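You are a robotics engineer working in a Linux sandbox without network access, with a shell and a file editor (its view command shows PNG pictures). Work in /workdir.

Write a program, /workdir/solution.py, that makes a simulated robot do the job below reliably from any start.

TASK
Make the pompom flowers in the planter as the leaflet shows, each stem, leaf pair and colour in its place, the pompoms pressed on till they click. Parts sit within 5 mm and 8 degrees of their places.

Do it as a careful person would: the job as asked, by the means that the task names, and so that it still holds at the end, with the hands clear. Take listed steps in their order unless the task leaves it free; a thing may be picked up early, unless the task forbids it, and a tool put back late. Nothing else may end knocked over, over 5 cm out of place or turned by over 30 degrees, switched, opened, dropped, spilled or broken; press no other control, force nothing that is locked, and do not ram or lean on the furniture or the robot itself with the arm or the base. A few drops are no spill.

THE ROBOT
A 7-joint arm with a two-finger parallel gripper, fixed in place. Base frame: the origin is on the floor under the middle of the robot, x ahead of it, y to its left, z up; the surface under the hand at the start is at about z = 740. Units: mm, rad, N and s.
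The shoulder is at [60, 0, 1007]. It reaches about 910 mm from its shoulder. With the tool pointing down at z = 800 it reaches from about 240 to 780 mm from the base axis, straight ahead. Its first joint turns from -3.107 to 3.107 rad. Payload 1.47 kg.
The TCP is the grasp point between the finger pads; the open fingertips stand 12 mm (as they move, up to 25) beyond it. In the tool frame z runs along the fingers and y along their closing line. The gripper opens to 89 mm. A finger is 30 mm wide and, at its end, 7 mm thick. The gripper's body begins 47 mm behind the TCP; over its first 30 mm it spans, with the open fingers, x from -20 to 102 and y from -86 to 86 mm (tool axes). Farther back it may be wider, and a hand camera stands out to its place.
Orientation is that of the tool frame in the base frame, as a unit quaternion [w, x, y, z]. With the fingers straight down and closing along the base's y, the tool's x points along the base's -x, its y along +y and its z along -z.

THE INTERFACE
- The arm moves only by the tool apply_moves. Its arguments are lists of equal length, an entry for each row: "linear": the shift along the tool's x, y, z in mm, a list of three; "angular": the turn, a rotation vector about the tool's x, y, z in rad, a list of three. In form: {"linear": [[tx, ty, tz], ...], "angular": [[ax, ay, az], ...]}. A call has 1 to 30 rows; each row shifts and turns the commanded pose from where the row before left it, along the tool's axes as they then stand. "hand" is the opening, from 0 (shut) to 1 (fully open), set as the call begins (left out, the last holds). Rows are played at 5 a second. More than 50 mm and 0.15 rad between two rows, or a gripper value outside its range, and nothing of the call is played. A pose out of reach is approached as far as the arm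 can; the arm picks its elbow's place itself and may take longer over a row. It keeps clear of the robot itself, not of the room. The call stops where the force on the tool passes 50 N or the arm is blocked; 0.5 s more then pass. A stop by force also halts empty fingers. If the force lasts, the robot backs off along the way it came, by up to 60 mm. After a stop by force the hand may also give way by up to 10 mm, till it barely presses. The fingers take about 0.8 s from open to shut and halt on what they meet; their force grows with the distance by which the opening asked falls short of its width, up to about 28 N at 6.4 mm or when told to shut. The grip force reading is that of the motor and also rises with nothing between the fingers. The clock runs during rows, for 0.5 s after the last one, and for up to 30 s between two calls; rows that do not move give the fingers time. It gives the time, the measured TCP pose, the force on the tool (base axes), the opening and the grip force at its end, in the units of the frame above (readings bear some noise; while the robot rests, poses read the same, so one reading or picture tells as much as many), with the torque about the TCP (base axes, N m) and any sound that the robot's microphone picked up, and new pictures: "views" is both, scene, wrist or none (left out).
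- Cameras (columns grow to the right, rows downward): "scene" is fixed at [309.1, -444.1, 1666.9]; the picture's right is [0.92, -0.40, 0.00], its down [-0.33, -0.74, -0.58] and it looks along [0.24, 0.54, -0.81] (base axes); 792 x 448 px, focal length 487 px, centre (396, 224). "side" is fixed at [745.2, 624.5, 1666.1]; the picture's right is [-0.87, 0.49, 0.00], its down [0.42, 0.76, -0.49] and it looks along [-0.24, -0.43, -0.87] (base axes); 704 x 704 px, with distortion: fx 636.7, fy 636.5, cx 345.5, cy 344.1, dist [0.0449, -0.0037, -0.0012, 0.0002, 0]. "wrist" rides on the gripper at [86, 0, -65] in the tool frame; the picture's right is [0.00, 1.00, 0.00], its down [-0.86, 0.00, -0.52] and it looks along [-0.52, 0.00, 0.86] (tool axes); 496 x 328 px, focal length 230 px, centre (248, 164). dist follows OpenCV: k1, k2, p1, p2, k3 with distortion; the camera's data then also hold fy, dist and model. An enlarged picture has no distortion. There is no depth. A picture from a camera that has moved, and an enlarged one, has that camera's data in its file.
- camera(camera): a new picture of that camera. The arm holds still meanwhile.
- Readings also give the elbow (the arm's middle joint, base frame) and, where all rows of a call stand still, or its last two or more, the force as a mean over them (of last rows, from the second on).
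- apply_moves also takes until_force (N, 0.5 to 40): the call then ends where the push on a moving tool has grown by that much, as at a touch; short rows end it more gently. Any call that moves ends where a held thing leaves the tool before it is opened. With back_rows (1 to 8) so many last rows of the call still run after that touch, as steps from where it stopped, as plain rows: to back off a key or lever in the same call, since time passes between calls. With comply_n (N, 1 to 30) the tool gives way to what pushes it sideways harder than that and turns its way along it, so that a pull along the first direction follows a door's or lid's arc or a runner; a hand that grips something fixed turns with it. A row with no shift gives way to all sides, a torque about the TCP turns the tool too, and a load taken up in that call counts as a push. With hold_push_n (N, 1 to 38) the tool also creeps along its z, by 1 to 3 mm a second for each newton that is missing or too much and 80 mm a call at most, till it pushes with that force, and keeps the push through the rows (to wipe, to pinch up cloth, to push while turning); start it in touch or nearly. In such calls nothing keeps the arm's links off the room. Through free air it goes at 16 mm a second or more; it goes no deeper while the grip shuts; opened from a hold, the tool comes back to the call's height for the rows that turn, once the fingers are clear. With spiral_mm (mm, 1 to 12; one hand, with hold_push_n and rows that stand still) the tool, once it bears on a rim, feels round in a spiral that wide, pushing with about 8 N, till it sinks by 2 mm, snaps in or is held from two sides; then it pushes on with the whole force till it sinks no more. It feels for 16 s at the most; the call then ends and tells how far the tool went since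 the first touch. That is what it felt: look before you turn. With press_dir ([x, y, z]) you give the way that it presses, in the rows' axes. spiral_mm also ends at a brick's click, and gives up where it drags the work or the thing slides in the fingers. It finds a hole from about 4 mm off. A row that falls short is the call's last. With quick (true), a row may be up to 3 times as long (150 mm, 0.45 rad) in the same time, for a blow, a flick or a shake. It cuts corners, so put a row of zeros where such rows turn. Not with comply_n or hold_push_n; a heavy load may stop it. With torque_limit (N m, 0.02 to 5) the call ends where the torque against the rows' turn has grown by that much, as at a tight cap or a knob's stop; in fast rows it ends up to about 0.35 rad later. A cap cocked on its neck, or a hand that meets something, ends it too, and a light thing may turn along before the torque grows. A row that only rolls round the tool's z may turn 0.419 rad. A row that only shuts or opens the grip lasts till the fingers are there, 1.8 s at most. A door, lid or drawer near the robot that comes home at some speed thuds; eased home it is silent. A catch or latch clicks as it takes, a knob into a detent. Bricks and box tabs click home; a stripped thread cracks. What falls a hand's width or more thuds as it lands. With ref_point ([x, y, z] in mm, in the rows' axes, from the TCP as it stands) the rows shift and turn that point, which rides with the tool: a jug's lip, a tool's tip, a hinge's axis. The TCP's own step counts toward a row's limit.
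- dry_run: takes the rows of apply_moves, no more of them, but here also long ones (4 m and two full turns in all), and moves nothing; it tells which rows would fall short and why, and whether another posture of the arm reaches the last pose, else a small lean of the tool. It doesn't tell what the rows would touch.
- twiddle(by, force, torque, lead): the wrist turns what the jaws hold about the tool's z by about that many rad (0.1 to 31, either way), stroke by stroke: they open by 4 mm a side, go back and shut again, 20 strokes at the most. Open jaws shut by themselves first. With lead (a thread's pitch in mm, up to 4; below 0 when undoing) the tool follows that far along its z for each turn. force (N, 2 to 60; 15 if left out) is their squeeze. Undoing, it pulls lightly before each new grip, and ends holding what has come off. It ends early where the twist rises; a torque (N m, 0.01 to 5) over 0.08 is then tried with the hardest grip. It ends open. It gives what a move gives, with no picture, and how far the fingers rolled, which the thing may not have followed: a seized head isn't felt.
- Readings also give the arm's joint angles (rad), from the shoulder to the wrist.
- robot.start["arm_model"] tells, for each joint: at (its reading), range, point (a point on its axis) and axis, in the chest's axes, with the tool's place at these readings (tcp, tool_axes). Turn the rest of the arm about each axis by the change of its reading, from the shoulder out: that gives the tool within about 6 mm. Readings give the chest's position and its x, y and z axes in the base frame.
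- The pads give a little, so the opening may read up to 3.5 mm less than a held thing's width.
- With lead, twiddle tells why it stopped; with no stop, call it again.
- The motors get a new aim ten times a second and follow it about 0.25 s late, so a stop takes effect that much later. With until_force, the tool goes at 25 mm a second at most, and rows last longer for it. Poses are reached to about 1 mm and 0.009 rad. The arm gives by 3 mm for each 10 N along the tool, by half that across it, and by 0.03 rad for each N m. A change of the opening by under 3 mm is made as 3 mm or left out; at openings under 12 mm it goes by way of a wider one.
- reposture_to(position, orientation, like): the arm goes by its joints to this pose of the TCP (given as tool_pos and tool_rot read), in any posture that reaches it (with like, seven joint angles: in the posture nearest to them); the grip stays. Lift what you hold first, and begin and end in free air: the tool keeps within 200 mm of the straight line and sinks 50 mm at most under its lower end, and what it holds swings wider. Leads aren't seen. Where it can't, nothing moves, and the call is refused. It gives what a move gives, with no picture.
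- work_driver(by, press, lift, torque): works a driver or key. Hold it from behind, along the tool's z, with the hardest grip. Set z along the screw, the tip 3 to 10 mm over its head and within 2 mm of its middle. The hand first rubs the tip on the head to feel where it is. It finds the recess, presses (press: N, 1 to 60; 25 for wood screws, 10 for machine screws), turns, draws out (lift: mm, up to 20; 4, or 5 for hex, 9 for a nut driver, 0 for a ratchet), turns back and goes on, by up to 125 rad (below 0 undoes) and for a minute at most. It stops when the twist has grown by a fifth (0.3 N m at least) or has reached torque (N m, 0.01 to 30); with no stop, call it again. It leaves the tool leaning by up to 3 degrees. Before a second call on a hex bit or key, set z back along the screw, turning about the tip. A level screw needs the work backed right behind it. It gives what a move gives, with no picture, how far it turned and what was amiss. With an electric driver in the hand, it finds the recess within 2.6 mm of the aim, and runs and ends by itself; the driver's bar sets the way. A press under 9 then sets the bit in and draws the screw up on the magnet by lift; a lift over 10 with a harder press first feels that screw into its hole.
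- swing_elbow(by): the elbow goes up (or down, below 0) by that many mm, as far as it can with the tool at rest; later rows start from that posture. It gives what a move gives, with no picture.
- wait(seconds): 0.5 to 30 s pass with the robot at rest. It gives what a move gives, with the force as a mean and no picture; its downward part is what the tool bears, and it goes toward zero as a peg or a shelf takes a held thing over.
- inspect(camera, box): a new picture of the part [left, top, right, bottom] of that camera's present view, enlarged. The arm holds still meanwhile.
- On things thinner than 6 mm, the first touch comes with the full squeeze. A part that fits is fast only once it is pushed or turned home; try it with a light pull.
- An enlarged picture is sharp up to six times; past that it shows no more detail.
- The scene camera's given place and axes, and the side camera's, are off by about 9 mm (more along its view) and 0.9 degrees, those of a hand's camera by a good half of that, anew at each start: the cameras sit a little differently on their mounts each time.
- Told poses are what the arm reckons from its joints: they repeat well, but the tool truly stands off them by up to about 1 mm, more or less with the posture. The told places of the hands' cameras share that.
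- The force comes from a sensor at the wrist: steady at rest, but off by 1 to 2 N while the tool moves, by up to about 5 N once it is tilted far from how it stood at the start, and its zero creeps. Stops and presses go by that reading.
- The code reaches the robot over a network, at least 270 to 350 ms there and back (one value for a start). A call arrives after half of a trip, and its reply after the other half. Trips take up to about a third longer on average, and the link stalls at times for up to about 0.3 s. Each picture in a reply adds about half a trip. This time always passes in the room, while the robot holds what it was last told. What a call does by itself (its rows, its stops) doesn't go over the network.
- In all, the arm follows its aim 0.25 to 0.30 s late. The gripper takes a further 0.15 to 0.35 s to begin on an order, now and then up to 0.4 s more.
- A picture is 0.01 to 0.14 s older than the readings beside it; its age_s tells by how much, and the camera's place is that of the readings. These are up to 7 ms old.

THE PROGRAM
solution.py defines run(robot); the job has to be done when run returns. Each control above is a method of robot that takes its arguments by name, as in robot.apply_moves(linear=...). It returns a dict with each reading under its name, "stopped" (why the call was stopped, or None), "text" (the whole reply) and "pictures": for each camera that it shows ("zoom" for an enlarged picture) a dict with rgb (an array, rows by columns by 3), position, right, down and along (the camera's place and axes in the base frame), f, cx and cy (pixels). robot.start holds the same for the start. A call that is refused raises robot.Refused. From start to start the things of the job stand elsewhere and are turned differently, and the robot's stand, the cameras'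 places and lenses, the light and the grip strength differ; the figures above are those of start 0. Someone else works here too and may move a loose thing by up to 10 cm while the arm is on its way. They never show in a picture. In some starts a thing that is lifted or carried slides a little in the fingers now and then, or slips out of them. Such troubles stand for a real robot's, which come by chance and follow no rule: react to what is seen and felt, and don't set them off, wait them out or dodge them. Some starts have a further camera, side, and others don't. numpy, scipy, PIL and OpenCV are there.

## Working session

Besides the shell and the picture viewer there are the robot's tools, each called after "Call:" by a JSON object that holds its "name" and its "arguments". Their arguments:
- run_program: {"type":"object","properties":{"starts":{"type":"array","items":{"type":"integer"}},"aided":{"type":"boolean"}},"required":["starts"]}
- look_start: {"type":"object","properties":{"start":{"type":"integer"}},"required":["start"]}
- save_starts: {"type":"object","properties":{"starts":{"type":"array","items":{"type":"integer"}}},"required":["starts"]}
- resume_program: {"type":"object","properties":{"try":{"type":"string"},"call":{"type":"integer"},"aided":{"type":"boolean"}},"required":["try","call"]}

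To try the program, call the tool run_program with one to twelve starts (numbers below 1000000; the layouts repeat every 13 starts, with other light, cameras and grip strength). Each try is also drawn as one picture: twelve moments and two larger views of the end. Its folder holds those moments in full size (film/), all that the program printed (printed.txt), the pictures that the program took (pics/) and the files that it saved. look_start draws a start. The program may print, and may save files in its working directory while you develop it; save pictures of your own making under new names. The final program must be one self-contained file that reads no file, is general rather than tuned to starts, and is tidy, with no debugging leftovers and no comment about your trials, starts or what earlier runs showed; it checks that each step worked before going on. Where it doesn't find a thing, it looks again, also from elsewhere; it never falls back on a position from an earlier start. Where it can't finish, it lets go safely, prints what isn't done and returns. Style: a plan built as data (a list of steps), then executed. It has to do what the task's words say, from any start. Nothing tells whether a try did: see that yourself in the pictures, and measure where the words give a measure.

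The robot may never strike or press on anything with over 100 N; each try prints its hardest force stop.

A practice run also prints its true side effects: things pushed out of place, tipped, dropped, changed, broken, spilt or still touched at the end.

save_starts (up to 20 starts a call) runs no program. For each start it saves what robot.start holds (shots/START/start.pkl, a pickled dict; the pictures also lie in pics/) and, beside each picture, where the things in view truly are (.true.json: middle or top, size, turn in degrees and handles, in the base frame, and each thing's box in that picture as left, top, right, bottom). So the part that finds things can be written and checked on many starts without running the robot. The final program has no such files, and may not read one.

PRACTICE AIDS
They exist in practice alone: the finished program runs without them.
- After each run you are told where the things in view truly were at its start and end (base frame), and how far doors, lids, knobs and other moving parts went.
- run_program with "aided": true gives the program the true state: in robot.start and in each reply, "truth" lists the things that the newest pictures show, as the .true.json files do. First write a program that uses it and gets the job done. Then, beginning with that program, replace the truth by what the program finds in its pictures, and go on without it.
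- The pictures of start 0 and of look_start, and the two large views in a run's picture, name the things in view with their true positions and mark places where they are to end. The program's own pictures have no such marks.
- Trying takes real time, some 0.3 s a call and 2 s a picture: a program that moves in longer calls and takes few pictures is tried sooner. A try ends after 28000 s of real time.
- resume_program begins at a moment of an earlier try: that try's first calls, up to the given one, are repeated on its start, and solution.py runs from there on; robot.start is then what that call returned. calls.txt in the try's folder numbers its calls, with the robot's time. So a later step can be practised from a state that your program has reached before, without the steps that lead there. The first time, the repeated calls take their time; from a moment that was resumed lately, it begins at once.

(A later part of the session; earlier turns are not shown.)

```bash
cd /workdir && sed -n 330,800p solution.py
```

```text
    def forearm_gaps(self, postures, solids):
        centres, radii = self.kinematics.balls(postures)
        return np.min([(solid.distance(centres) - radii).min(1) for solid in solids], axis=0)

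    def lowest(self, poses):
        """The height of the lowest point of hand and load at each pose."""
        balls = np.vstack([hand_balls(self.opening), self.load])
        return (apply(poses, balls[:, :3])[..., 2] - balls[:, 3]).min(-1)

    def above(self, T, height):
        """The pose that far over T, or as far as the arm reaches."""
        poses = pose(T[:3, :3], T[:3, 3] + np.outer(np.linspace(height, 0, 25), UP))
        return poses[self.kinematics.inverse(poses)[1].argmax()]

    def climb(self, T, q, height, retreat):
        """Poses and postures from T straight up to that height, then by retreat towards the open middle
        of the table. Where the arm doesn't reach that, it draws in."""
        poses, postures = [T], [q]
        inward = -unit((T[:3, 3] - self.kinematics.shoulder) * [1, 1, 0])
        for way in (max(0.0, height - T[2, 3]) * UP, retreat * unit((MIDDLE - T[:3, 3]) * [1, 1, 0])):
            if norm(way) > 3:
                pulls = np.outer([0, 30, 60, 100, 150, 220, -60, -120], inward)
                ends = pose(T[:3, :3], poses[-1][:3, 3] + way + pulls)
                found, good = self.kinematics.inverse(ends, postures[-1])
                if good.any():
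                    rows = int(norm((ends[good.argmax()] - poses[-1])[:3, 3]) / 30) + 1
                    poses += list(between(poses[-1], ends[good.argmax()], rows))
                    postures += list(np.linspace(postures[-1], found[good.argmax()], rows + 1)[1:])
        return np.array(poses), np.array(postures)

    def crossing(self, a, b):
        """Poses and postures, a row apart, between two postures on the straight way in joint space."""
        probe = self.kinematics.forward(np.linspace(a, b, 13))[0]
        steps = inv(probe[:-1]) @ probe[1:]
        rows = 12 * max(norm(steps[:, :3, 3]).max() / 40, norm(rotvec(steps[:, :3, :3])).max() / 0.125)
        postures = np.linspace(a, b, int(rows) + 3)[1:-1]
        return self.kinematics.forward(postures)[0], postures

    def posture(self):
        """The elbow-up posture nearest to the present one, with the upper arm the usual way round."""
        q = self.joints.copy()
        if abs(q[2]) > np.pi / 2:
            q[:3] = wrap(q[0] + np.pi), -q[1], wrap(q[2] + np.pi)
        return self.kinematics.inverse(self.pose, q)[0][0]

    def way_to(self, target):
        """Poses that lead to the target with room to spare: over everything, unless the target is near.
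        A load is carried no higher than need be, so that it can't fall far."""
        goal, good = self.kinematics.inverse(target)
        if not good[0]:
            raise Trouble("a pose is out of reach")
        here, goal = self.posture(), goal[0]
        ends = np.array([self.pose, target])
        room = self.gaps(ends, np.array([here, goal]))
        high = SKY + (ends[:, 2, 3] - self.lowest(ends)).max()
        near = norm((target - self.pose)[:2, 3]) < 60 and np.abs(goal - here)[6] < 0.8
        best = (-np.inf, None)
        low = [high - 135, high - 90, high - 45] if len(self.load) else []
        heights = [ends[:, 2, 3].max()] * int(near) + low + [high, high + 50, high + 100, high - 50]
        for retreat, height in product((0, 130), heights):
            up, down = self.climb(self.pose, here, height, retreat), self.climb(target, goal, height, retreat)
            legs = zip(up, self.crossing(up[1][-1], down[1][-1]), down)
            path, postures = (np.concatenate([first[1:], middle, last[::-1]]) for first, middle, last in legs)
            way = np.cumsum(norm(np.diff(path[:, :3, 3], axis=0, prepend=self.pose[None, :3, 3])))
            wanted = np.minimum(40, np.minimum(room[0] + 0.1 * way, room[1] + 0.1 * (way[-1] - way)) - 4)
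            gaps = self.gaps(path, postures)
            spare = (gaps - wanted).min() - 100 * (gaps.min() < min(room.min() - 4, 6))
            best = max(best, (spare, path), key=lambda b: b[0])
            if spare >= 0:
                break
        if best[0] < -60:
            raise Trouble("no clear way")
        return np.concatenate([best[1], [target] * 2])

    def raise_elbow(self):
        """Left to itself the elbow drifts aside, towards the things in the room."""
        elbows = self.kinematics.forward([self.joints, self.posture()])[1][:, 3]
        if norm(elbows[0] - elbows[1]) > 70 and elbows[0, 2] < elbows[1, 2] - 8:
            self.note(self.robot.swing_elbow(by=float(elbows[1, 2] - elbows[0, 2])))

    def follow(self, path):
        """Plays a path through free air. Coming down among things, it feels its way. False if it falls short."""
        rising = np.cumprod(np.diff(path[:, 2, 3], prepend=self.pose[2, 3]) > 15) > 0
        free = np.flatnonzero(np.r_[True, rising | (self.lowest(path) > SKY - 25)])[-1]
        for part, options in ((path[:free], {}), (path[free:], {"until_force": 12})):
            if len(part):
                self.raise_elbow()
                if stopped := self.play(part, **options)["stopped"]:
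                    raise Trouble("stopped on the way: " + stopped)
                if self.fell_short:
                    break
        return norm(self.pose[:3, 3] - path[-1, :3, 3]) < 12

    def stand_up(self):
        """Stands the upper arm up, where it can turn without swinging the elbow, and leans it forward
        the usual way round. Where rows don't lead that far, the joints do."""
        bearing, roll = np.clip(self.posture()[[0, 6]], [-0.7, -2], [0.7, 2])
        upright, leaning = self.kinematics.forward([[bearing, 0, 0, 1.5, 0, 1.64, roll],
                                                    [bearing, 0.3, 0, 1.1, 0, 1.74, roll]])[0]
        if not self.follow(self.way_to(upright)) and self.lowest(self.pose) < SKY:
            raise Trouble("the arm doesn't get clear of the table")
        self.square_up(leaning)

    def travel(self, target):
        """Takes the tool to a pose. An arm that has turned over, or falls short, is stood up first."""
        if abs(self.joints[2]) > 2.0 or not self.follow(self.way_to(target)):
            self.stand_up()
            if not self.follow(self.way_to(target)):
                raise Trouble("fell short of a pose")

    def ease(self, point, target):
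        """Brings a point of the tool frame down to 2 mm over the target. The arm ignores corrections
        under a millimetre, so these ride on short steps down."""
        for height, gain in ((8, 1.0), (5, 0.6), (2, 0.5)):
            miss = target + height * UP - apply(self.pose, point)
            if stopped := self.shift(miss * [gain, gain, 1], 5, until_force=6)["stopped"]:
                return stopped
        return None

    def square_up(self, target):
        """Changes to the elbow-up posture at a pose high over the table."""
        x, y, z, w = Rotation.from_matrix(target[:3, :3]).as_quat()
        like = self.kinematics.inverse(target)[0][0]
        self.note(self.robot.reposture_to(position=target[:3, 3].tolist(), orientation=[w, x, y, z],
                                          like=like.tolist()))


# ---------------------------------------------------------------- pictures

def sample(image, pixels):
    """The image's values at the pixels, interpolated."""
    flat = np.asarray(pixels, np.float32).reshape(-1, 2)
    rows = np.resize(flat, (len(flat) // 1024 + 1, min(max(len(flat), 1), 1024), 2))
    values = cv2.remap(image, rows, None, cv2.INTER_LINEAR, borderMode=cv2.BORDER_REPLICATE)
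    return values.reshape(-1, *image.shape[2:])[:len(flat)].reshape(np.shape(pixels)[:-1] + image.shape[2:])


def carried(T, balls):
    return np.hstack([apply(T, balls[:, :3]), balls[:, 3:]])


@dataclass
class View:
    """A picture with its camera. The camera's frame is right, down, along."""
    rgb: np.ndarray
    told: np.ndarray
    f: float
    centre: np.ndarray
    pose: np.ndarray
    blind: np.ndarray = None    # where the hand and its load hide the table

    @classmethod
    def of(cls, picture, correction=np.eye(4)):
        axes = np.array([picture["right"], picture["down"], picture["along"]]).T
        told = pose(Rotation.from_matrix(axes).as_matrix(), picture["position"])
        centre = np.array([picture["cx"], picture["cy"]]) - 0.5
        return cls(np.asarray(picture["rgb"]), told, picture["f"], centre, told @ correction)

    @cached_property
    def smooth(self):
        return cv2.GaussianBlur(self.rgb.astype(np.float32), (0, 0), 0.8)

    @property
    def place(self):
        return self.pose[:3, 3]

    @property
    def size(self):
        return np.array(self.rgb.shape[1::-1])

    def project(self, points):
        local = (np.asarray(points, float) - self.place) @ self.pose[:3, :3]
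        return self.centre + self.f * local[..., :2] / np.maximum(local[..., 2:], 1.0)

    def scale(self, point):
        """Pixels per mm at a point."""
        return self.f / ((np.asarray(point) - self.place) @ self.pose[:3, 2])

    def ray(self, pixels):
        flat = (np.asarray(pixels, float) - self.centre) / self.f
        return unit(np.concatenate([flat, np.ones_like(flat[..., :1])], -1) @ self.pose[:3, :3].T)

    def at_height(self, pixels, z):
        rays = self.ray(pixels)
        return self.place + rays * (z - self.place[2]) / np.minimum(rays[..., 2:], -1e-3)

    def shows(self, points, border=0.0):
        pixels = self.project(points)
        inside = np.all((pixels >= border) & (pixels <= self.size - 1 - border), axis=-1)
        return inside if self.blind is None else inside & (sample(self.blind, pixels) < 0.5)

    def hidden(self, points, solids):
        """Which of the points lie in or behind one of the solids."""
        towards = unit(self.place - points)
        way = points + np.multiply.outer(np.r_[0:70:8, 80, 100, 120], towards)
        return np.any([np.zeros(way.shape[1:-1], bool)] + [solid.distance(way).min(0) < 0 for solid in solids], 0)

    def blot(self, balls):
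        """A mask of the balls (base frame) as this picture would show them."""
        mask = np.zeros(self.rgb.shape[:2], np.float32)
        balls = balls[(balls[:, :3] - self.place) @ self.pose[:3, 2] > 30]
        for pixel, radius in zip(self.project(balls[:, :3]), balls[:, 3] * self.scale(balls[:, :3])):
            cv2.circle(mask, tuple(int(round(v)) for v in pixel), int(radius + 1), 1, -1)
        return mask

    def without(self, things, margin):
        """This view, blind also where it would show the things."""
        balls = [carried(thing.pose, thing.kind.balls + [0, 0, 0, margin]) for thing in things]
        return replace(self, blind=np.maximum(self.blind, self.blot(np.vstack([NO_LOAD] + balls))))


def from_above(azimuths, elevations):
    """Directions that rise by each of the elevations towards each of the azimuths."""
    return np.vstack([heading(np.atleast_1d(azimuths)) * np.cos(e) + UP * np.sin(e) for e in np.atleast_1d(elevations)])


class Eye:
    """The hand camera: where to take it for a look, and its enlarged pictures."""

    def __init__(self, arm):
        self.arm = arm
        self.correction = np.eye(4)
        self.lens = View.of(arm.robot.camera(camera="wrist")["pictures"]["wrist"])
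        self.told_mount = inv(arm.pose) @ self.lens.told

    @property
    def mount(self):
        """The camera's pose in the tool frame."""
        return self.told_mount @ self.correction

    def in_the_way(self):
        return np.vstack([balls_in_view(self.arm.opening), self.arm.load])

    def view_of(self, picture):
        view = View.of(picture, self.correction)
        view.blind = view.blot(carried(self.arm.pose, self.in_the_way() + [0, 0, 0, 2]))
        return view

    def picture(self):
        return self.view_of(self.arm.robot.camera(camera="wrist")["pictures"]["wrist"])

    def enlarged(self, corner, size):
        box = np.r_[corner, corner + size].round().astype(int).tolist()
        return self.view_of(self.arm.robot.inspect(camera="wrist", box=box)["pictures"]["zoom"])

    def quarters(self):
        """Four enlarged pictures that overlap and make up the whole one."""
        size = self.lens.size
        return [self.enlarged(size * corner, size * 0.55) for corner in product((0, 0.45), repeat=2)]

    def close_up(self, points, border):
        """An enlarged picture that shows the points with border mm round them."""
        points, lens = np.atleast_2d(points), replace(self.lens, pose=self.arm.pose @ self.mount)
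        pixels, spare = lens.project(points) + 0.5, border * lens.scale(points)[:, None]
        low, high = np.clip([(pixels - spare).min(0), (pixels + spare).max(0)], 0, lens.size)
        size = lens.size * np.clip(((high - low) / lens.size).max(), 1 / 6, 1)
        corner = np.clip((low + high - size) / 2, 0, lens.size - size)
        return self.enlarged(corner, size)

    def sees(self, points, radius, balls):
        """Which of the points are in the picture and clear of the balls (all in the tool frame)."""
        seen = apply(inv(self.mount), points)
        size = radius / norm(seen)
        flat = seen[:, :2] / np.maximum(seen[:, 2:], 1.0)
        balls = carried(inv(self.mount), balls)
        apart = np.arccos(np.clip(unit(seen) @ unit(balls[:, :3]).T, -1, 1)) - balls[:, 3] / norm(balls[:, :3])
        inside = np.all(np.abs(flat) < self.lens.centre / self.lens.f - 1.25 * size[:, None], 1)
        return inside & (apart.min(1) > size + 0.03)

    def viewpoint(self, point, radius, places, blockers=(), solids=None, axes=None):
        """The tool pose nearest at hand that puts the camera at one of the places, with a free view
        of the ball at point, room to the solids and, if given, one of those axes. None if there is none."""
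        arm, mount = self.arm, self.mount
        ways = np.linspace(point + radius * unit(places - point), places, 40)
        room = np.linspace(min(0.7 * radius, 20), 2, 40)[:, None]
        places = places[np.all([np.ones(len(places))] + [(s.distance(ways) > room).all(0) for s in blockers], 0)]
        if axes is None:
            outward = np.cross(unit((point - arm.kinematics.shoulder) * [1, 1, 0]), UP)
            across = np.cross(UP, outward)
            leans = [0 * UP, 0.3 * outward, 0.6 * outward, -0.4 * outward, 0.45 * across, -0.45 * across]
            axes = np.concatenate([hand_down(np.arange(0, 360, 20) * DEG, lean) for lean in leans])
        tools = pose(axes[None], places[:, None] - axes @ mount[:3, 3]).reshape(-1, 4, 4)
        tools = tools[self.sees(apply(inv(tools), point), radius, self.in_the_way())]
        if not len(tools):
            return None
        postures, good = arm.kinematics.inverse(tools)
        askew = angle_between((tools @ mount)[:, :3, 2], point - (tools @ mount)[:, :3, 3])
        cost = np.abs(postures - arm.joints) @ [2, 2, 1, 1, 1, 1, 0.6] + 1.5 * askew + 3 * (postures[:, 5] < 0.35)
        cost += 15 * np.maximum(0, -0.3 - postures[:, 1])   # with the wrist over the shoulder, the elbow strays
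        order = np.flatnonzero(good)[np.argsort(cost[good])]
        for batch in np.array_split(order, len(order) // 25 + 1):
            if len(batch) and (roomy := arm.gaps(tools[batch], postures[batch], solids=solids) > 22).any():
                return tools[batch[roomy.argmax()]]
        return None

    def look(self, point, radius, places, **options):
        """Goes and takes an enlarged picture of the ball at point; None if it can't be seen so."""
        target = self.viewpoint(point, radius, places, **options)
        if target is None:
            return None
        self.arm.travel(target)
        return self.close_up(point, radius)


# ---------------------------------------------------------------- the kit's shapes

HOLE_PITCH, HOLE_DEPTH, HOLE_RADIUS = 62.0, 24.0, 5.3
PLANTER_HEIGHT = 50.0
POMPOM_RADIUS, FLUFF_RADIUS = 20.7, 22.6    # as felt and as seen
SOCKET_DEPTH = 13.7     # also the length of a stem's tip
CLICK_STROKE = 2.0


def lathe(profile):
    """Points on a body of revolution about z, given as (radius, height) pairs."""
    ring = heading(np.arange(24) * 15 * DEG)
    return np.vstack([radius * ring + z * UP for radius, z in profile])


def globe(count):
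    """Directions spread evenly all round."""
    k = np.arange(count)
    z = 1 - (2 * k + 1) / count
    return heading(2.39996 * k) * np.sqrt(1 - z * z)[:, None] + z[:, None] * UP


def block(half, centre):
    return Solid(pose(p=centre), half)


def rod(x, y, low, high, radius):
    return Solid(pose(p=[x, y, (low + high) / 2]), (0, 0, max(0, (high - low) / 2 - radius)), radius)


@dataclass(eq=False)
class Kind:
    """A kind of thing, in its own frame: z is up once it is in its place."""
    name: str
    solids: list        # what the hand keeps clear of
    pieces: list        # convex point sets that make its outline
    balls: np.ndarray = None    # what cover it when it is carried
    length: float = 0.0
    shoulder: float = 0.0

    @cached_property
    def points(self):
        return np.vstack(self.pieces)

    @cached_property
    def middle(self):
        return (self.points.min(0) + self.points.max(0)) / 2

    @cached_property
    def radius(self):
        return norm(self.points - self.middle).max()


@dataclass(eq=False)
class Thing:
    kind: Kind
    pose: np.ndarray
    doubt: float = 6.0  # how far off the pose may be

    @property
    def centre(self):
        return apply(self.pose, self.kind.middle)

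    @property
    def points(self):
        return apply(self.pose, self.kind.points)

    @property
    def tilt(self):
        return angle_between(self.pose[:3, 2], UP)

    @property
    def solids(self):
        return [Solid(self.pose @ solid.pose, solid.half, solid.radius) for solid in self.kind.solids]

    def distance(self, points):
        return np.min([solid.distance(points) for solid in self.solids], axis=0)


def stem_kind(name, length, shoulder):
    """A stem stands on its origin: a thick foot up to the shoulder, a shaft, and a thin tip."""
    neck = length - SOCKET_DEPTH
    pieces = [lathe([(4.0, 0), (4.9, 0.9), (4.9, shoulder)]), lathe([(3.9, shoulder), (3.9, neck)]),
              lathe([(2.95, neck), (2.95, length - 1.2), (1.8, length)])]
    solids = [rod(0, 0, 0, shoulder + 3, 5), rod(0, 0, shoulder - 4, length + 1, 4)]
    balls = grid([0], [0], np.linspace(5, length - 4, 20), 5)
    return Kind(name, solids, pieces, balls, length, shoulder)


def leaf_kind():
    """A leaf pair stands on its hub; the two blades rise along x and -x."""
    hub = lathe([(7.0, 0), (8.1, 1.5), (8.5, 2.6), (8.5, 11.4), (8.1, 12.5), (7.0, 14)])
    root = pose(turn(-0.49 * Y), [8.36, 0, 6.47])
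    widths = zip([0, 2, 4.2, 7, 9.8, 13.2, 16.8, 20.4, 24.4, 28], [2.5, 4.6, 6.3, 7.7, 8.4, 8.3, 7.2, 5.4, 2.7, 0])
    blade = np.vstack([grid([x], [-y, y], [-1.4, 1.4], 0)[:, :3] for x, y in widths])
    roots = [root, pose(turn(np.pi * UP)) @ root]
    solids = [Solid(pose(p=[0, 0, 7]), (3, 3, 1.5), 5.5)]
    solids += [Solid(T @ pose(p=[x, 0, 0]), half, 1.4) for T in roots
               for x, half in ((11, (8, 7, 0)), (23, (3.6, 2.5, 0)))]
    balls = [[0, 0, 7, 8]] + [[side * x, 0, z, r] for side in (1, -1)
                              for x, z, r in ((15, 10, 7), (23, 14, 7), (31, 18.5, 3))]
    return Kind("leaf pair", solids, [hub] + [apply(T, blade) for T in roots], np.array(balls), 14.0)


def pompom_kind(colour):
    """A pompom's origin is the mouth of its socket, which points down."""
    middle = 20.0 * UP
    return Kind(colour + " pompom", [Solid(pose(p=middle), (0, 0, 0), POMPOM_RADIUS)],
                [middle + FLUFF_RADIUS * globe(900)], np.array([[*middle, FLUFF_RADIUS]]), 40.7)


def board_kind(name, pegs, rails=()):
    slab = block((105, 145, 3), [0, 0, 3])
    solids = [slab, *rails]
    for x, y in pegs:
        solids += [Solid(pose(p=[x, y, 9.5]), (1.5, 1.5, 0), 4.7), rod(x, y, 8, 21, 2.8)]
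    return Kind(name, solids, [slab.corners])


def planter_kind():
    """The planter's origin is the middle of its top; its row of holes runs along x. It tapers downward."""
    top, bottom = block((155, 41, 0), [0, 0, 0]), block((148.5, 34.5, 0), [0, 0, -PLANTER_HEIGHT])
    body = block((155, 41, PLANTER_HEIGHT / 2), [0, 0, -PLANTER_HEIGHT / 2])
    return Kind("planter", [body], [np.vstack([top.corners, bottom.corners])])


def leaflet_kind():
    """The leaflet's origin is the middle of its lower edge; it leans back towards x."""
    stand = Solid(pose(turn(27 * DEG * Y)) @ pose(p=[85, 0, 150]), (88, 214, 153))
    return Kind("leaflet", [stand], [stand.corners])


SHORT, MEDIUM, LONG = STEMS = (stem_kind("short stem", 89.3, 45.0), stem_kind("medium stem", 122.3, 58.5),
                               stem_kind("long stem", 155.3, 71.5))
LEAF = leaf_kind()
BLUE, PINK, RED, ORANGE, YELLOW = POMPOMS = tuple(map(pompom_kind, ("blue", "pink", "red", "orange", "yellow")))
PLANTER, LEAFLET = planter_kind(), leaflet_kind()
PEGS = {"stem board": [(-42, y) for y in (-105, -35, 35, 105)],
        "pompom board": [(50, -95), (50, 0), (50, 95), (-50, -95), (-50, 60)]}
RAIL_HOLES = [(60, y, 6) for y in (-112, -56, 0, 56, 112)]
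BOARDS = (board_kind("stem board", PEGS["stem board"], [block((14, 128, 11), [60, 0, 17])]),
          board_kind("pompom board", PEGS["pompom board"]))


# ---------------------------------------------------------------- the leaflet's plan

@dataclass(eq=False)
class Step:
    """Puts a part in its place. Holes count from -2, at the left end of the row, to 2."""
    kind: Kind
    hole: int
    yaw: float = 0.0    # of a leaf pair: degrees from the row, anticlockwise seen from above

    def __str__(self):
        return f"{self.kind.name} at hole {self.hole + 3}"

    @property
    def stem(self):
        """The step that plants this flower's stem."""
        return next(step for step in PLAN if step.hole == self.hole and step.kind in STEMS)

    @property
    def stroke(self):
        """How far the part goes into its hole, or over its stem's end."""
        stem = self.stem.kind
        return HOLE_DEPTH if self.kind in STEMS else stem.length - stem.shoulder if self.kind is LEAF else SOCKET_DEPTH
```

```bash
cd /workdir && sed -n 1500,1950p solution.py
```

```text
                    self.arm.jaws(FULL_OPEN)
                views.append(self.eye.picture())
                details += self.eye.quarters() if scene.planter is not None else []
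            if len(views) == 4 and not scene.walls:
                self.palette = Palette(views)
                self.chart(views)
        return views, details

    def chart(self, views):
        scene = self.scene
        scene.bare = chart_table(views, self.palette)
        scene.walls = find_walls(scene.bare)
        scene.leaflet = find_leaflet(views, self.palette, scene.bare) or scene.leaflet

    def calibrate(self, planter):
        """Finds how the camera truly sits on the hand, and gives the planter's exact pose."""
        views = []
        for way, (elevation, height) in zip(range(0, 360, 45), cycle([(55 * DEG, 260), (70 * DEG, 400)])):
            ways = azimuth(planter[:3, 0]) + (way + np.array([-15, 0, 15])) * DEG
            places = planter[:3, 3] + from_above(ways, elevation) * height / np.sin(elevation)
            target = self.eye.viewpoint(planter[:3, 3], 90, places, self.scene.large(), self.anything())
            if target is not None:
                self.arm.travel(target)
                views.append(self.eye.close_up([hole_rim(planter, -2), hole_rim(planter, 2)], 30))
        self.eye.correction, planter = calibrate(views, self.palette, planter)
        return planter

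    def survey(self):
        """Finds everything anew."""
        scene = self.scene
        scene.stale = True
        views, details = self.sweep()
        planter = find_planter(views, self.palette, scene.walls, scene.planter)
        if scene.planter is None:
            planter = self.calibrate(planter)
            views = [replace(view, pose=view.told @ self.eye.correction) for view in views]
        self.note_planter(planter)
        self.chart(views)
        scene.boards = []
        for T in spot_boards(views, self.palette):
            top = self.from_the_sky(T[:3, 3], 120, from_above(np.arange(0, 360, 45) * DEG, [75 * DEG, 88 * DEG]))
            scene.boards.append(make_out_board([top] * (top is not None) + views, self.palette, T))
        self.check_row()
        pending = [step for step in PLAN if step not in scene.planted]
        if pending and self.surveys > 1:
            self.inspect_closely(pending[0])    # a part that got away may have fallen into its place
        self.take_stock(views + details)
        scene.stale = False

    def note_planter(self, planter):
        """The row counts from the robot's left, and keeps its sense if the planter is moved."""
        sense = -Y if self.scene.planter is None else self.scene.planter[:3, 0]
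        planter = planter @ pose(turn(np.pi * UP * (planter[:3, 0] @ sense < 0)))
        if self.scene.planter is None or self.scene.planter_moved(planter):
            self.scene.planter = planter

    def planter_in_place(self, view):
        sights = [white_sight(view, self.palette)]
        fit = fit_shape(sights, PLANTER.pieces, self.scene.planter, 4, ON_THE_TABLE / 20, spacing=6, band=2)
        return fit.share > 0.7

    def find_planter_again(self):
        """Looks for the planter round where it stood. The hand may be holding a part."""
        scene, views = self.scene, []
        for way in (90, 270):
            directions = from_above((way + np.array([-60, -30, 0, 30, 60])) * DEG, [65 * DEG, 80 * DEG])
            if self.from_the_sky(scene.planter[:3, 3], 100, directions):
                views.append(self.eye.picture())
        self.note_planter(find_planter(views or [self.eye.picture()], self.palette, scene.walls, scene.planter))

    def refit(self, part, views, reach, trust, **options):
        """Fits a part to the views. Its outline doesn't show behind other things, or before its like."""
        others = self.scene.parts(but=part)
        alike = [other for other in others if (other.kind in POMPOMS) == (part.kind in POMPOMS)]
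        blockers = self.scene.large() + [solid for other in others for solid in other.solids]
        views = [view.without(alike, 2) for view in views]
        return fit_part(part, views, self.palette, reach, trust, blockers=blockers, **options)

    def inspect(self, step, views):
        """Notes how the step's part sits at its place, if the views show it there."""
        scene, kind = self.scene, step.kind
        place = scene.planter @ step.place
        trust = (1.5, 1.5, 1.5, 0.03, 0.03, 1e-5) if kind in STEMS else (2.5, 2.5, 2, 0.04, 0.04, 0.2)
        fits = []
        for yaw in (0, 20, -20, 40, -40, 60, -60, 80, -80) if kind is LEAF else (0,):
            guess = Thing(kind, place @ pose(turn(yaw * DEG * UP)))
            fit = self.refit(guess, views, 5, trust, frame=pose(p=place[:3, 3]))
            if fit.share > 0.55 and norm(Thing(kind, fit.pose).centre - guess.centre) < 8:
                fits.append(fit)
                if fit.share > 0.75:
                    break
        if fits:
            scene.planted[step] = inv(scene.planter) @ max(fits, key=lambda fit: fit.share).pose
        return bool(fits)

    def inspect_closely(self, step):
        centre = apply(self.scene.planter @ step.place, step.kind.middle)
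        return self.inspect(step, self.all_round(centre, step.kind.radius + 15))

    def check_row(self):
        """Looks how all that was planted sits, and forgets what isn't there. What carries a part is there."""
        scene = self.scene
        if not scene.planted:
            return
        views = self.all_round(scene.planter[:3, 3] + 60 * UP, 150)
        if views and not self.planter_in_place(views[-1]):
            self.find_planter_again()
        for step in [step for step in reversed(PLAN) if step in scene.planted]:
            carries = step is not scene.flower(step.hole)[-1]
            if carries and step.kind in STEMS:
                continue
            if not (self.inspect(step, views) or self.inspect_closely(step) or carries):
                del scene.planted[step]

    def on_the_table(self, view, point):
        scene = self.scene
        return (point[0] > 170 and not view.hidden(point[None], scene.walls)[0]
                and not any(view.hidden(point[None] + 4 * UP, thing.solids)[0] for thing in scene.leaflet))

    def take_stock(self, views):
        """Notes the loose parts that the wide views show, and looks closely at every green one."""
        scene = self.scene
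        scene.loose = []
        for kind in set(POMPOMS) - {step.kind for step in scene.planted}:
            spots = [(radius * -view.ray(view.project(middle))[2], middle) for view in views
                     for seen, middle, radius in spot_pompoms(view, self.palette, TABLE + 24)
                     if seen is kind and self.on_the_table(view, middle)]
            if spots:
                scene.loose.append(Thing(kind, pose(p=max(spots, key=lambda spot: spot[0])[1] - kind.middle), 15))
        tried = []
        for end, height in ((0, 55), (1, 0)):
            for _ in range(10):
                spots = [patch[end] for view in views for patch in self.green_patches(view)]
                spots = [spot for spot in spots if all(norm(spot - other) > 30 for other in tried)]
                if not spots:
                    break
                tried.append(min(spots, key=lambda spot: norm(spot - self.arm.pose[:3, 3])))
                self.examine(np.mean([spot for spot in spots if norm(spot - tried[-1]) < 75], 0) + height * UP, 125)

    def green_patches(self, view):
        """For each green patch that no known part accounts for, its place on the table if it stands
        and if it lies."""
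        labels, count = ndimage.label(self.palette.green(view) > view.without(self.scene.parts(), 7).blind)
        patches = []
        for label in range(1, count + 1):
            points = view.at_height(np.argwhere(labels == label)[:, ::-1], TABLE + 15)
            foot = points[norm(points - view.place).argmin()]
            if len(points) > 90 * view.scale(foot) ** 2 > 15 and self.on_the_table(view, foot):
                patches.append((foot, points.mean(0)))
        return patches

    def examine(self, point, radius):
        """Looks closely at what lies round a point and notes it. Gives the parts and the views."""
        scene, views = self.scene, self.all_round(point, radius)
        if len(views) < 2:
            return [], views

        def covered(part):
            corners = Solid(part.pose @ pose(p=part.kind.middle), np.ptp(part.kind.points, axis=0) / 2, 3).corners
            return np.abs(corners - point)[:, :2].max() < radius + 20 and all(v.shows(corners).all() for v in views)

        found = find_greens(views, self.palette, point, radius + 20, scene)
        found += find_pompoms(views, self.palette, point[2], scene.large())
        planted = {step.kind for step in scene.planted if step.kind in POMPOMS}
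        found = [part for part in found if covered(part) and part.kind not in planted]

        def superseded(old):
            return covered(old) or any(norm(old.centre - new.centre) < 15 or old.kind is new.kind in POMPOMS
                                       for new in found)

        scene.loose = [old for old in scene.loose if not superseded(old)] + found
        return found, views

    def locate(self, kind):
        """A loose part of that kind, freshly and closely seen. If it isn't where it was noted,
        other things may have been moved too."""
        scene = self.scene
        for _ in range(4):
            surveyed = scene.stale
            if surveyed:
                self.survey()
            known = [part for part in scene.loose if part.kind is kind]
            if known:
                guess = min(known, key=self.handiness)
                found, views = self.examine(guess.centre, kind.radius + (30 if kind in STEMS else 40))
                found = [part for part in found if part.kind is kind]
                part = min(found, key=lambda part: norm(part.centre - guess.centre), default=None)
                if part and (surveyed or norm(part.centre - guess.centre) < guess.doubt):
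                    if kind in POMPOMS:
                        self.orient(part, views)
                    return part
            scene.stale = True
        raise Trouble(f"no {kind.name} is found")

    def handiness(self, part):
        """Lower for a part that stands upright, near the robot and near the hand. One that is by the planter
        comes first, before the flowers hem it in; one that couldn't be taken comes last."""
        scene = self.scene
        urgent = Thing(PLANTER, scene.planter).distance(part.centre) < 70
        stuck = any(norm(part.centre - other.centre) < 8 for other in scene.unhandy)
        way = norm(part.centre) / 3 + norm(part.centre - self.arm.pose[:3, 3])
        return way + 150 * min(part.tilt, 1) - 1000 * urgent + 2000 * stuck

    def orient(self, pompom, views):
        """Turns the pompom's pose to where its socket is, looking also from low down if need be.
        A socket that isn't seen is taken to be underneath, but with doubt if a whole side is hidden."""
        scene, centre = self.scene, pompom.centre
        if any(peg.distance(centre) < 10 for peg in scene.pegs()):
            return
        sockets = [socket for view in views if (socket := find_socket(view, self.palette, centre)) is not None]
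        ways, blockers = np.arange(0, 360, 15) * DEG, scene.standing(without=pompom)
        unseen = np.full(len(ways), np.pi)
        for apart, elevation in product((80 * DEG, 50 * DEG), (17 * DEG, 25 * DEG)):
            while not sockets and unseen.max() > apart:
                directions = from_above(ways[unseen > apart], elevation)
                places = np.vstack([centre + distance * directions for distance in (190, 280)])
                view = self.eye.look(centre, 27, places, blockers=blockers)
                if view is None:
                    break
                unseen = np.minimum(unseen, np.abs(wrap(ways - azimuth(view.place - centre))))
                sockets += [socket] if (socket := find_socket(view, self.palette, centre)) is not None else []
        if sockets:
            R = axes_along(-unit(np.sum(sockets, axis=0)))
            pompom.pose = pose(R, centre - R @ pompom.kind.middle)
        elif unseen.max() > 60 * DEG and not any(part.kind is pompom.kind for part in scene.unhandy):
            pompom.doubt = np.inf


# ---------------------------------------------------------------- choosing grips

@dataclass
class Grip:
    hold: np.ndarray    # the part's pose in the tool frame
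    width: float
    cost: float
    firm: bool = True   # good enough to mount the part with
    opening: float = 0.0    # with which the fingers come and go


def pinches(contact, closing, width, angles, spots, firm=True):
    """Grips that close along an axis through a point of a part. The fingers come from the part's z
    (or y, if that is the axis), turned about the axis by an angle. spots: where on the pads the
    point may lie (how far behind their tips and beside their middle), with a cost for each."""
    straight = unit(closing[2] * closing - UP) if abs(closing[2]) < 0.9 else Y
    grips = []
    for angle, (depth, aside, cost) in product(angles, spots):
        z = turn(angle * DEG * closing) @ straight
        R = np.array([np.cross(closing, z), closing, z]).T
        for offset in {aside, -aside}:
            tool = pose(R, contact - R @ [offset, 0, fingertip(width) - depth])
            grips.append(Grip(inv(tool), width, cost, firm))
    return grips


@cache
def grips_of(kind):
    """What lies flat on the table is taken with the pads' corners, so that the hand can lean."""
    all_round, grips = range(-180, 180, 15), []
    if kind in STEMS:
        for closing, down in product(heading(np.arange(0, 360, 20) * DEG), (24, 37, 50)):
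            if kind.length - down > kind.shoulder + 19:
                contact, high = (kind.length - down) * UP, (50 - down) / 50
                grips += pinches(contact, closing, 8.0, (-60, -45, -30, -20, -10, 0, 10, 20, 30, 45, 60),
                                 [(17, 0, high), (9, 0, high + 0.8)])
                grips += pinches(contact, closing, 8.0, (-60, -45, -30, 30, 45, 60), [(6, 10, 1.5), (3, 12, 2)])
        for closing, height in product(heading(np.arange(0, 360, 20) * DEG), np.linspace(5, kind.length - 18, 7)):
            width = 9.8 if height < kind.shoulder + 12 else 8.0
            grips += pinches(height * UP, closing, width, (-90, 90), [(3, 0, 1)], firm=False)
            grips += pinches(height * UP, closing, width, (-120, -60, 60, 120), [(3, 12, 1.5)], firm=False)
    elif kind is LEAF:
        for side in (1, -1):
            grips += pinches(7 * UP, side * Y, 16.8, all_round,
                             [(depth, aside, (5 - depth) / 4 + 0.5 * (aside == 0))
                              for depth, aside in product((5, 3, 1), (0, 7))])
            grips += pinches(19.6 * UP, side * X, 67.3, all_round,
                             [(12, 0, 1), (7, 0, 1.4), (7, 7, 1.6), (5, 10, 2), (3, 12, 3)], firm=False)
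            for slant, width in ((45, 19.8), (90, 14.0), (135, 19.8)):
                grips += pinches(7 * UP, turn(slant * DEG * X) @ Y * side, width, all_round,
                                 [(6, 0, 1), (3, 0, 1.8)], firm=False)
    else:
        for closing in heading(np.arange(0, 360, 15) * DEG):
            grips += pinches(kind.middle, closing, 40.5, all_round, [(d, 0, (17 - d) / 12) for d in (17, 13, 9, 6)])
    return grips


def awkwardness(tools):
    """A cost for leaning the hand; infinite where it leans too far."""
    lean = np.arctan2(tools[..., 2, 0], -tools[..., 2, 2])
    roll = np.abs(tools[..., 2, 1])
    fine = (lean > -47 * DEG) & (lean < 66 * DEG) & (roll < 0.35)
    return np.where(fine, (lean / np.where(lean > 0, 0.8, 0.6)) ** 2 + (roll / 0.15) ** 2, np.inf)


def restlessness(kind, R):
    """A cost for laying a part on the table with these axes: low if it will stand upright, higher
    if it will lie so that it can be stood up next."""
    tilt = np.arccos(np.clip(R[..., 2, 2], -1, 1))
    if kind in STEMS:
        return 4 * np.abs(tilt - np.pi / 2)
    if kind is LEAF:
        on_its_side = (np.abs(R[..., 2, 0]) < 0.25) & (tilt < 105 * DEG)
        return np.where(tilt < 32 * DEG, (tilt / 0.25) ** 2, np.where(on_its_side, 9, 4 + 6 * np.maximum(tilt, 1.5)))
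    return np.where(tilt < 20 * DEG, (tilt / 0.25) ** 2, 3 + 6 * np.maximum(tilt, 1.4))


class Planner:
    """Finds grips that let the hand both take a part and bring it to where it is wanted."""

    def __init__(self, arm, scene):
        self.arm, self.scene = arm, scene

    def crowding(self, tools, width, opening, rise, without=None):
        """A cost for coming straight down by rise to each of the tool poses and working the fingers
        there; infinite where the arm doesn't reach or something is in the way."""
        arm, costs = self.arm, np.full(len(tools), np.inf)
        standing = self.scene.standing(without)
        balls = np.vstack([finger_balls(width), finger_balls((width + opening) / 2), hand_balls(opening)])
        ground = clearance(tools, balls, self.scene.supports(), 2)
        index = np.flatnonzero(ground > 0.2)
        gaps = 3 + 2.5 * ground[index]
        for height in np.linspace(0, rise, 4):
            if len(index):
                gaps = np.minimum(gaps, clearance(shifted(tools[index], height * UP), balls, standing, 8))
                index, gaps = index[gaps > 1.5], gaps[gaps > 1.5]
        if len(index):
            postures, good = arm.kinematics.inverse(tools[index])
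            good &= arm.kinematics.inverse(shifted(tools[index], rise * UP), postures)[1]
            good &= arm.forearm_gaps(postures, standing + [TABLE_TOP]) > 10
            costs[index[good]] = (3 * (1 - gaps / 8) ** 2 + 0.05 * postures[:, 6] ** 2)[good]
        return costs

    def picks(self, part, rise):
        """The grips with which the hand can take the part where it lies, with what that costs."""
        grips, found = grips_of(part.kind), []
        for width in {grip.width for grip in grips}:
            group = [grip for grip in grips if grip.width == width]
            holds = inv(np.array([grip.hold for grip in group]))
            costs = awkwardness(part.pose @ holds) + [grip.cost for grip in group]
            index = np.flatnonzero(np.isfinite(costs))
            if len(index):
                index = index[clearance(holds[index], body_balls(width), part.kind.solids, 3) > 1]
            if not len(index):
                continue
            spares = np.array([17.0, 9.0])
            options = [self.crowding(part.pose @ holds[index], width, width + spare, rise, part) for spare in spares]
            options[1] += 1
            for i, spare, cost in zip(index, spares[np.argmin(options, axis=0)], np.min(options, axis=0)):
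                if np.isfinite(cost):
                    found.append(replace(group[i], cost=costs[i] + cost, opening=width + spare))
        return found

    def best_place(self, grip, tools, costs, rise):
        """Of the tool poses for letting go, the cheapest that the hand can take, and its cost."""
        costs = costs + awkwardness(tools)
        order, best = np.argsort(costs)[:np.isfinite(costs).sum()], (np.inf, None)
        for batch in np.array_split(order, len(order) // 60 + 1):
            if not len(batch) or costs[batch[0]] + 0.3 >= best[0]:
                break
            totals = costs[batch] + self.crowding(tools[batch], grip.width, grip.width + 14, rise)
            best = min(best, (totals.min(), tools[batch[totals.argmin()]]), key=lambda b: b[0])
        return best

    def choose(self, picks, places, rise):
        """The pick that, with the best of the places it allows, costs least. None if there is none."""
        bounds = []
        for grip in picks:
            tools, costs = places(grip)
            bounds.append(grip.cost + (costs + awkwardness(tools)).min())
        best = (np.inf, None)
        for tries, i in enumerate(np.argsort(bounds)):
            if bounds[i] + 0.5 >= best[0] or tries > (25 if best[1] else 120):
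                break
            cost = picks[i].cost + self.best_place(picks[i], *places(picks[i]), rise)[0]
            best = min(best, (cost, picks[i]), key=lambda b: b[0])
        return best[1]

    def table_places(self, kind, near):
        """A function that gives, for a grip, tool poses that lay the part on free table, and their costs."""
        spots = np.array(self.scene.free_spots(near)).reshape(-1, 3)
        if not len(spots):
            raise Trouble("no free place on the table")
        leant = hand_down(0, np.outer(np.arange(-45, 61, 7.5) * -DEG, Y))
        spins = pose(turn(np.outer(np.arange(0, 360, 30) * DEG, UP)), spots[:, None]).reshape(-1, 4, 4)
        spot_nos = np.repeat(np.arange(len(spots)), 12 * len(leant))
        # What is left lying is next taken by a hand that leans over from beyond its top.
        tcp = [0.2 * kind.length + 18, 0, 34]
        next_grips = [spins @ pose(hand_down(np.pi, lean * DEG * Y), tcp) for lean in (45, 60)]
        next_costs = sum(np.minimum(self.crowding(tools, 8, 25, RISE), 3) for tools in next_grips).reshape(-1, 12)
        unhandy = [part for part in self.scene.unhandy if part.kind is kind]

        def places(grip):
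            axes = leant @ grip.hold[:3, :3]
            origins = -axes @ kind.middle * [1, 1, 0] - (axes[:, 2] @ kind.points.T).min(1)[:, None] * UP
            tools = pose(axes, origins) @ inv(grip.hold)
            balls = hand_balls(grip.width)
            lift = np.maximum(0, 1.5 - (apply(tools, balls[:, :3])[..., 2] - balls[:, 3]).min(1))
            costs = restlessness(kind, axes) + np.where(lift < 12, lift / 2, np.inf)
            tools = (spins[:, None] @ shifted(tools, lift[:, None] * UP)).reshape(-1, 4, 4)
            centres, tops = apply(tools @ grip.hold, kind.middle), (tools @ grip.hold)[:, :3, 2]
            later = next_costs[spot_nos, np.round(azimuth(tops) / (30 * DEG)).astype(int)]
            later = later * np.minimum(1, 1.5 * angle_between(tops, UP))
            again = sum((norm(centres - part.centre) < 50) & (tops @ part.pose[:3, 2] > 0.9) for part in unhandy)
            return tools, np.tile(costs, len(spins)) + 0.25 * spot_nos + later + 3 * again

        return places

    def ways_out(self, part):
        """The shifts that would bring a hemmed-in part more room, the best first."""
        standing, found = self.scene.standing(without=part), []
        for way, length in product(heading(np.arange(0, 360, 30) * DEG), (30, 60)):
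            poses = pose(part.pose[:3, :3], part.pose[:3, 3] + np.outer(np.r_[np.linspace(0, length, 7), 160], way))
            gaps = clearance(shifted(poses[:-1], 2 * UP), part.kind.balls, standing + self.scene.supports(), 2)
            ends = apply(poses[-2:], part.kind.balls[:, :3])
            room = np.min([solid.distance(ends) for solid in standing], axis=0).clip(0, 100).mean(1)
            if gaps.min() > gaps[0] - 1.5:
                found.append((room[0] + 0.3 * room[1], length * way))
        return [shift for _, shift in sorted(found, key=lambda option: -option[0])]

    def drag(self, part):
        """A tool pose with the shut fingertips just behind a part, or else on it, and the shift
        with which they draw it into the open."""
        leant = hand_down(0, np.outer(np.arange(-45, 61, 15) * -DEG, Y))
        axes = (turn(np.outer(np.arange(0, 360, 15) * DEG, UP))[:, None] @ leant).reshape(-1, 3, 3)
        corners = fingertip(0) * axes[:, :, 2] - 14 * np.sign(axes[:, 2:, 0].round(3)) * axes[:, :, 0]
        balls = carried(part.pose, part.kind.balls[2::5] if part.kind in STEMS else part.kind.balls[:1])
        tops = balls[:, :3] + balls[:, 3:] * UP
        for shift, behind in product(self.ways_out(part)[:8], (10, 0)):
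            spots = tops - behind * (unit(shift) + 0.7 * UP)
            tools = pose(axes, spots[:, None] - corners).reshape(-1, 4, 4)
            costs = awkwardness(tools) + np.repeat(norm(tops - part.centre) / 40, len(axes))
            for moved in np.linspace(0 * shift, shift, 6):
                index = np.flatnonzero(np.isfinite(costs))
                costs[index] += self.crowding(shifted(tools[index], moved), 0, 0, RISE, part)
            if np.isfinite(costs).any():
                return tools[costs.argmin()], shift
        raise Trouble(f"the {part.kind.name} can't be taken where it lies")


# ---------------------------------------------------------------- taking parts and laying them down

RISE = 50.0     # the hand comes to a part, and leaves it, straight up and down by this much


class Hand:
    """Takes parts, watches how they sit in the fingers, and lays them down."""

    def __init__(self, finder, planner):
        self.finder, self.planner = finder, planner
        self.arm, self.eye, self.scene = finder.arm, finder.eye, finder.scene
        self.kind = self.grip = None
        self.felt = None    # the hold as it follows from touches, without the last picture's say
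```

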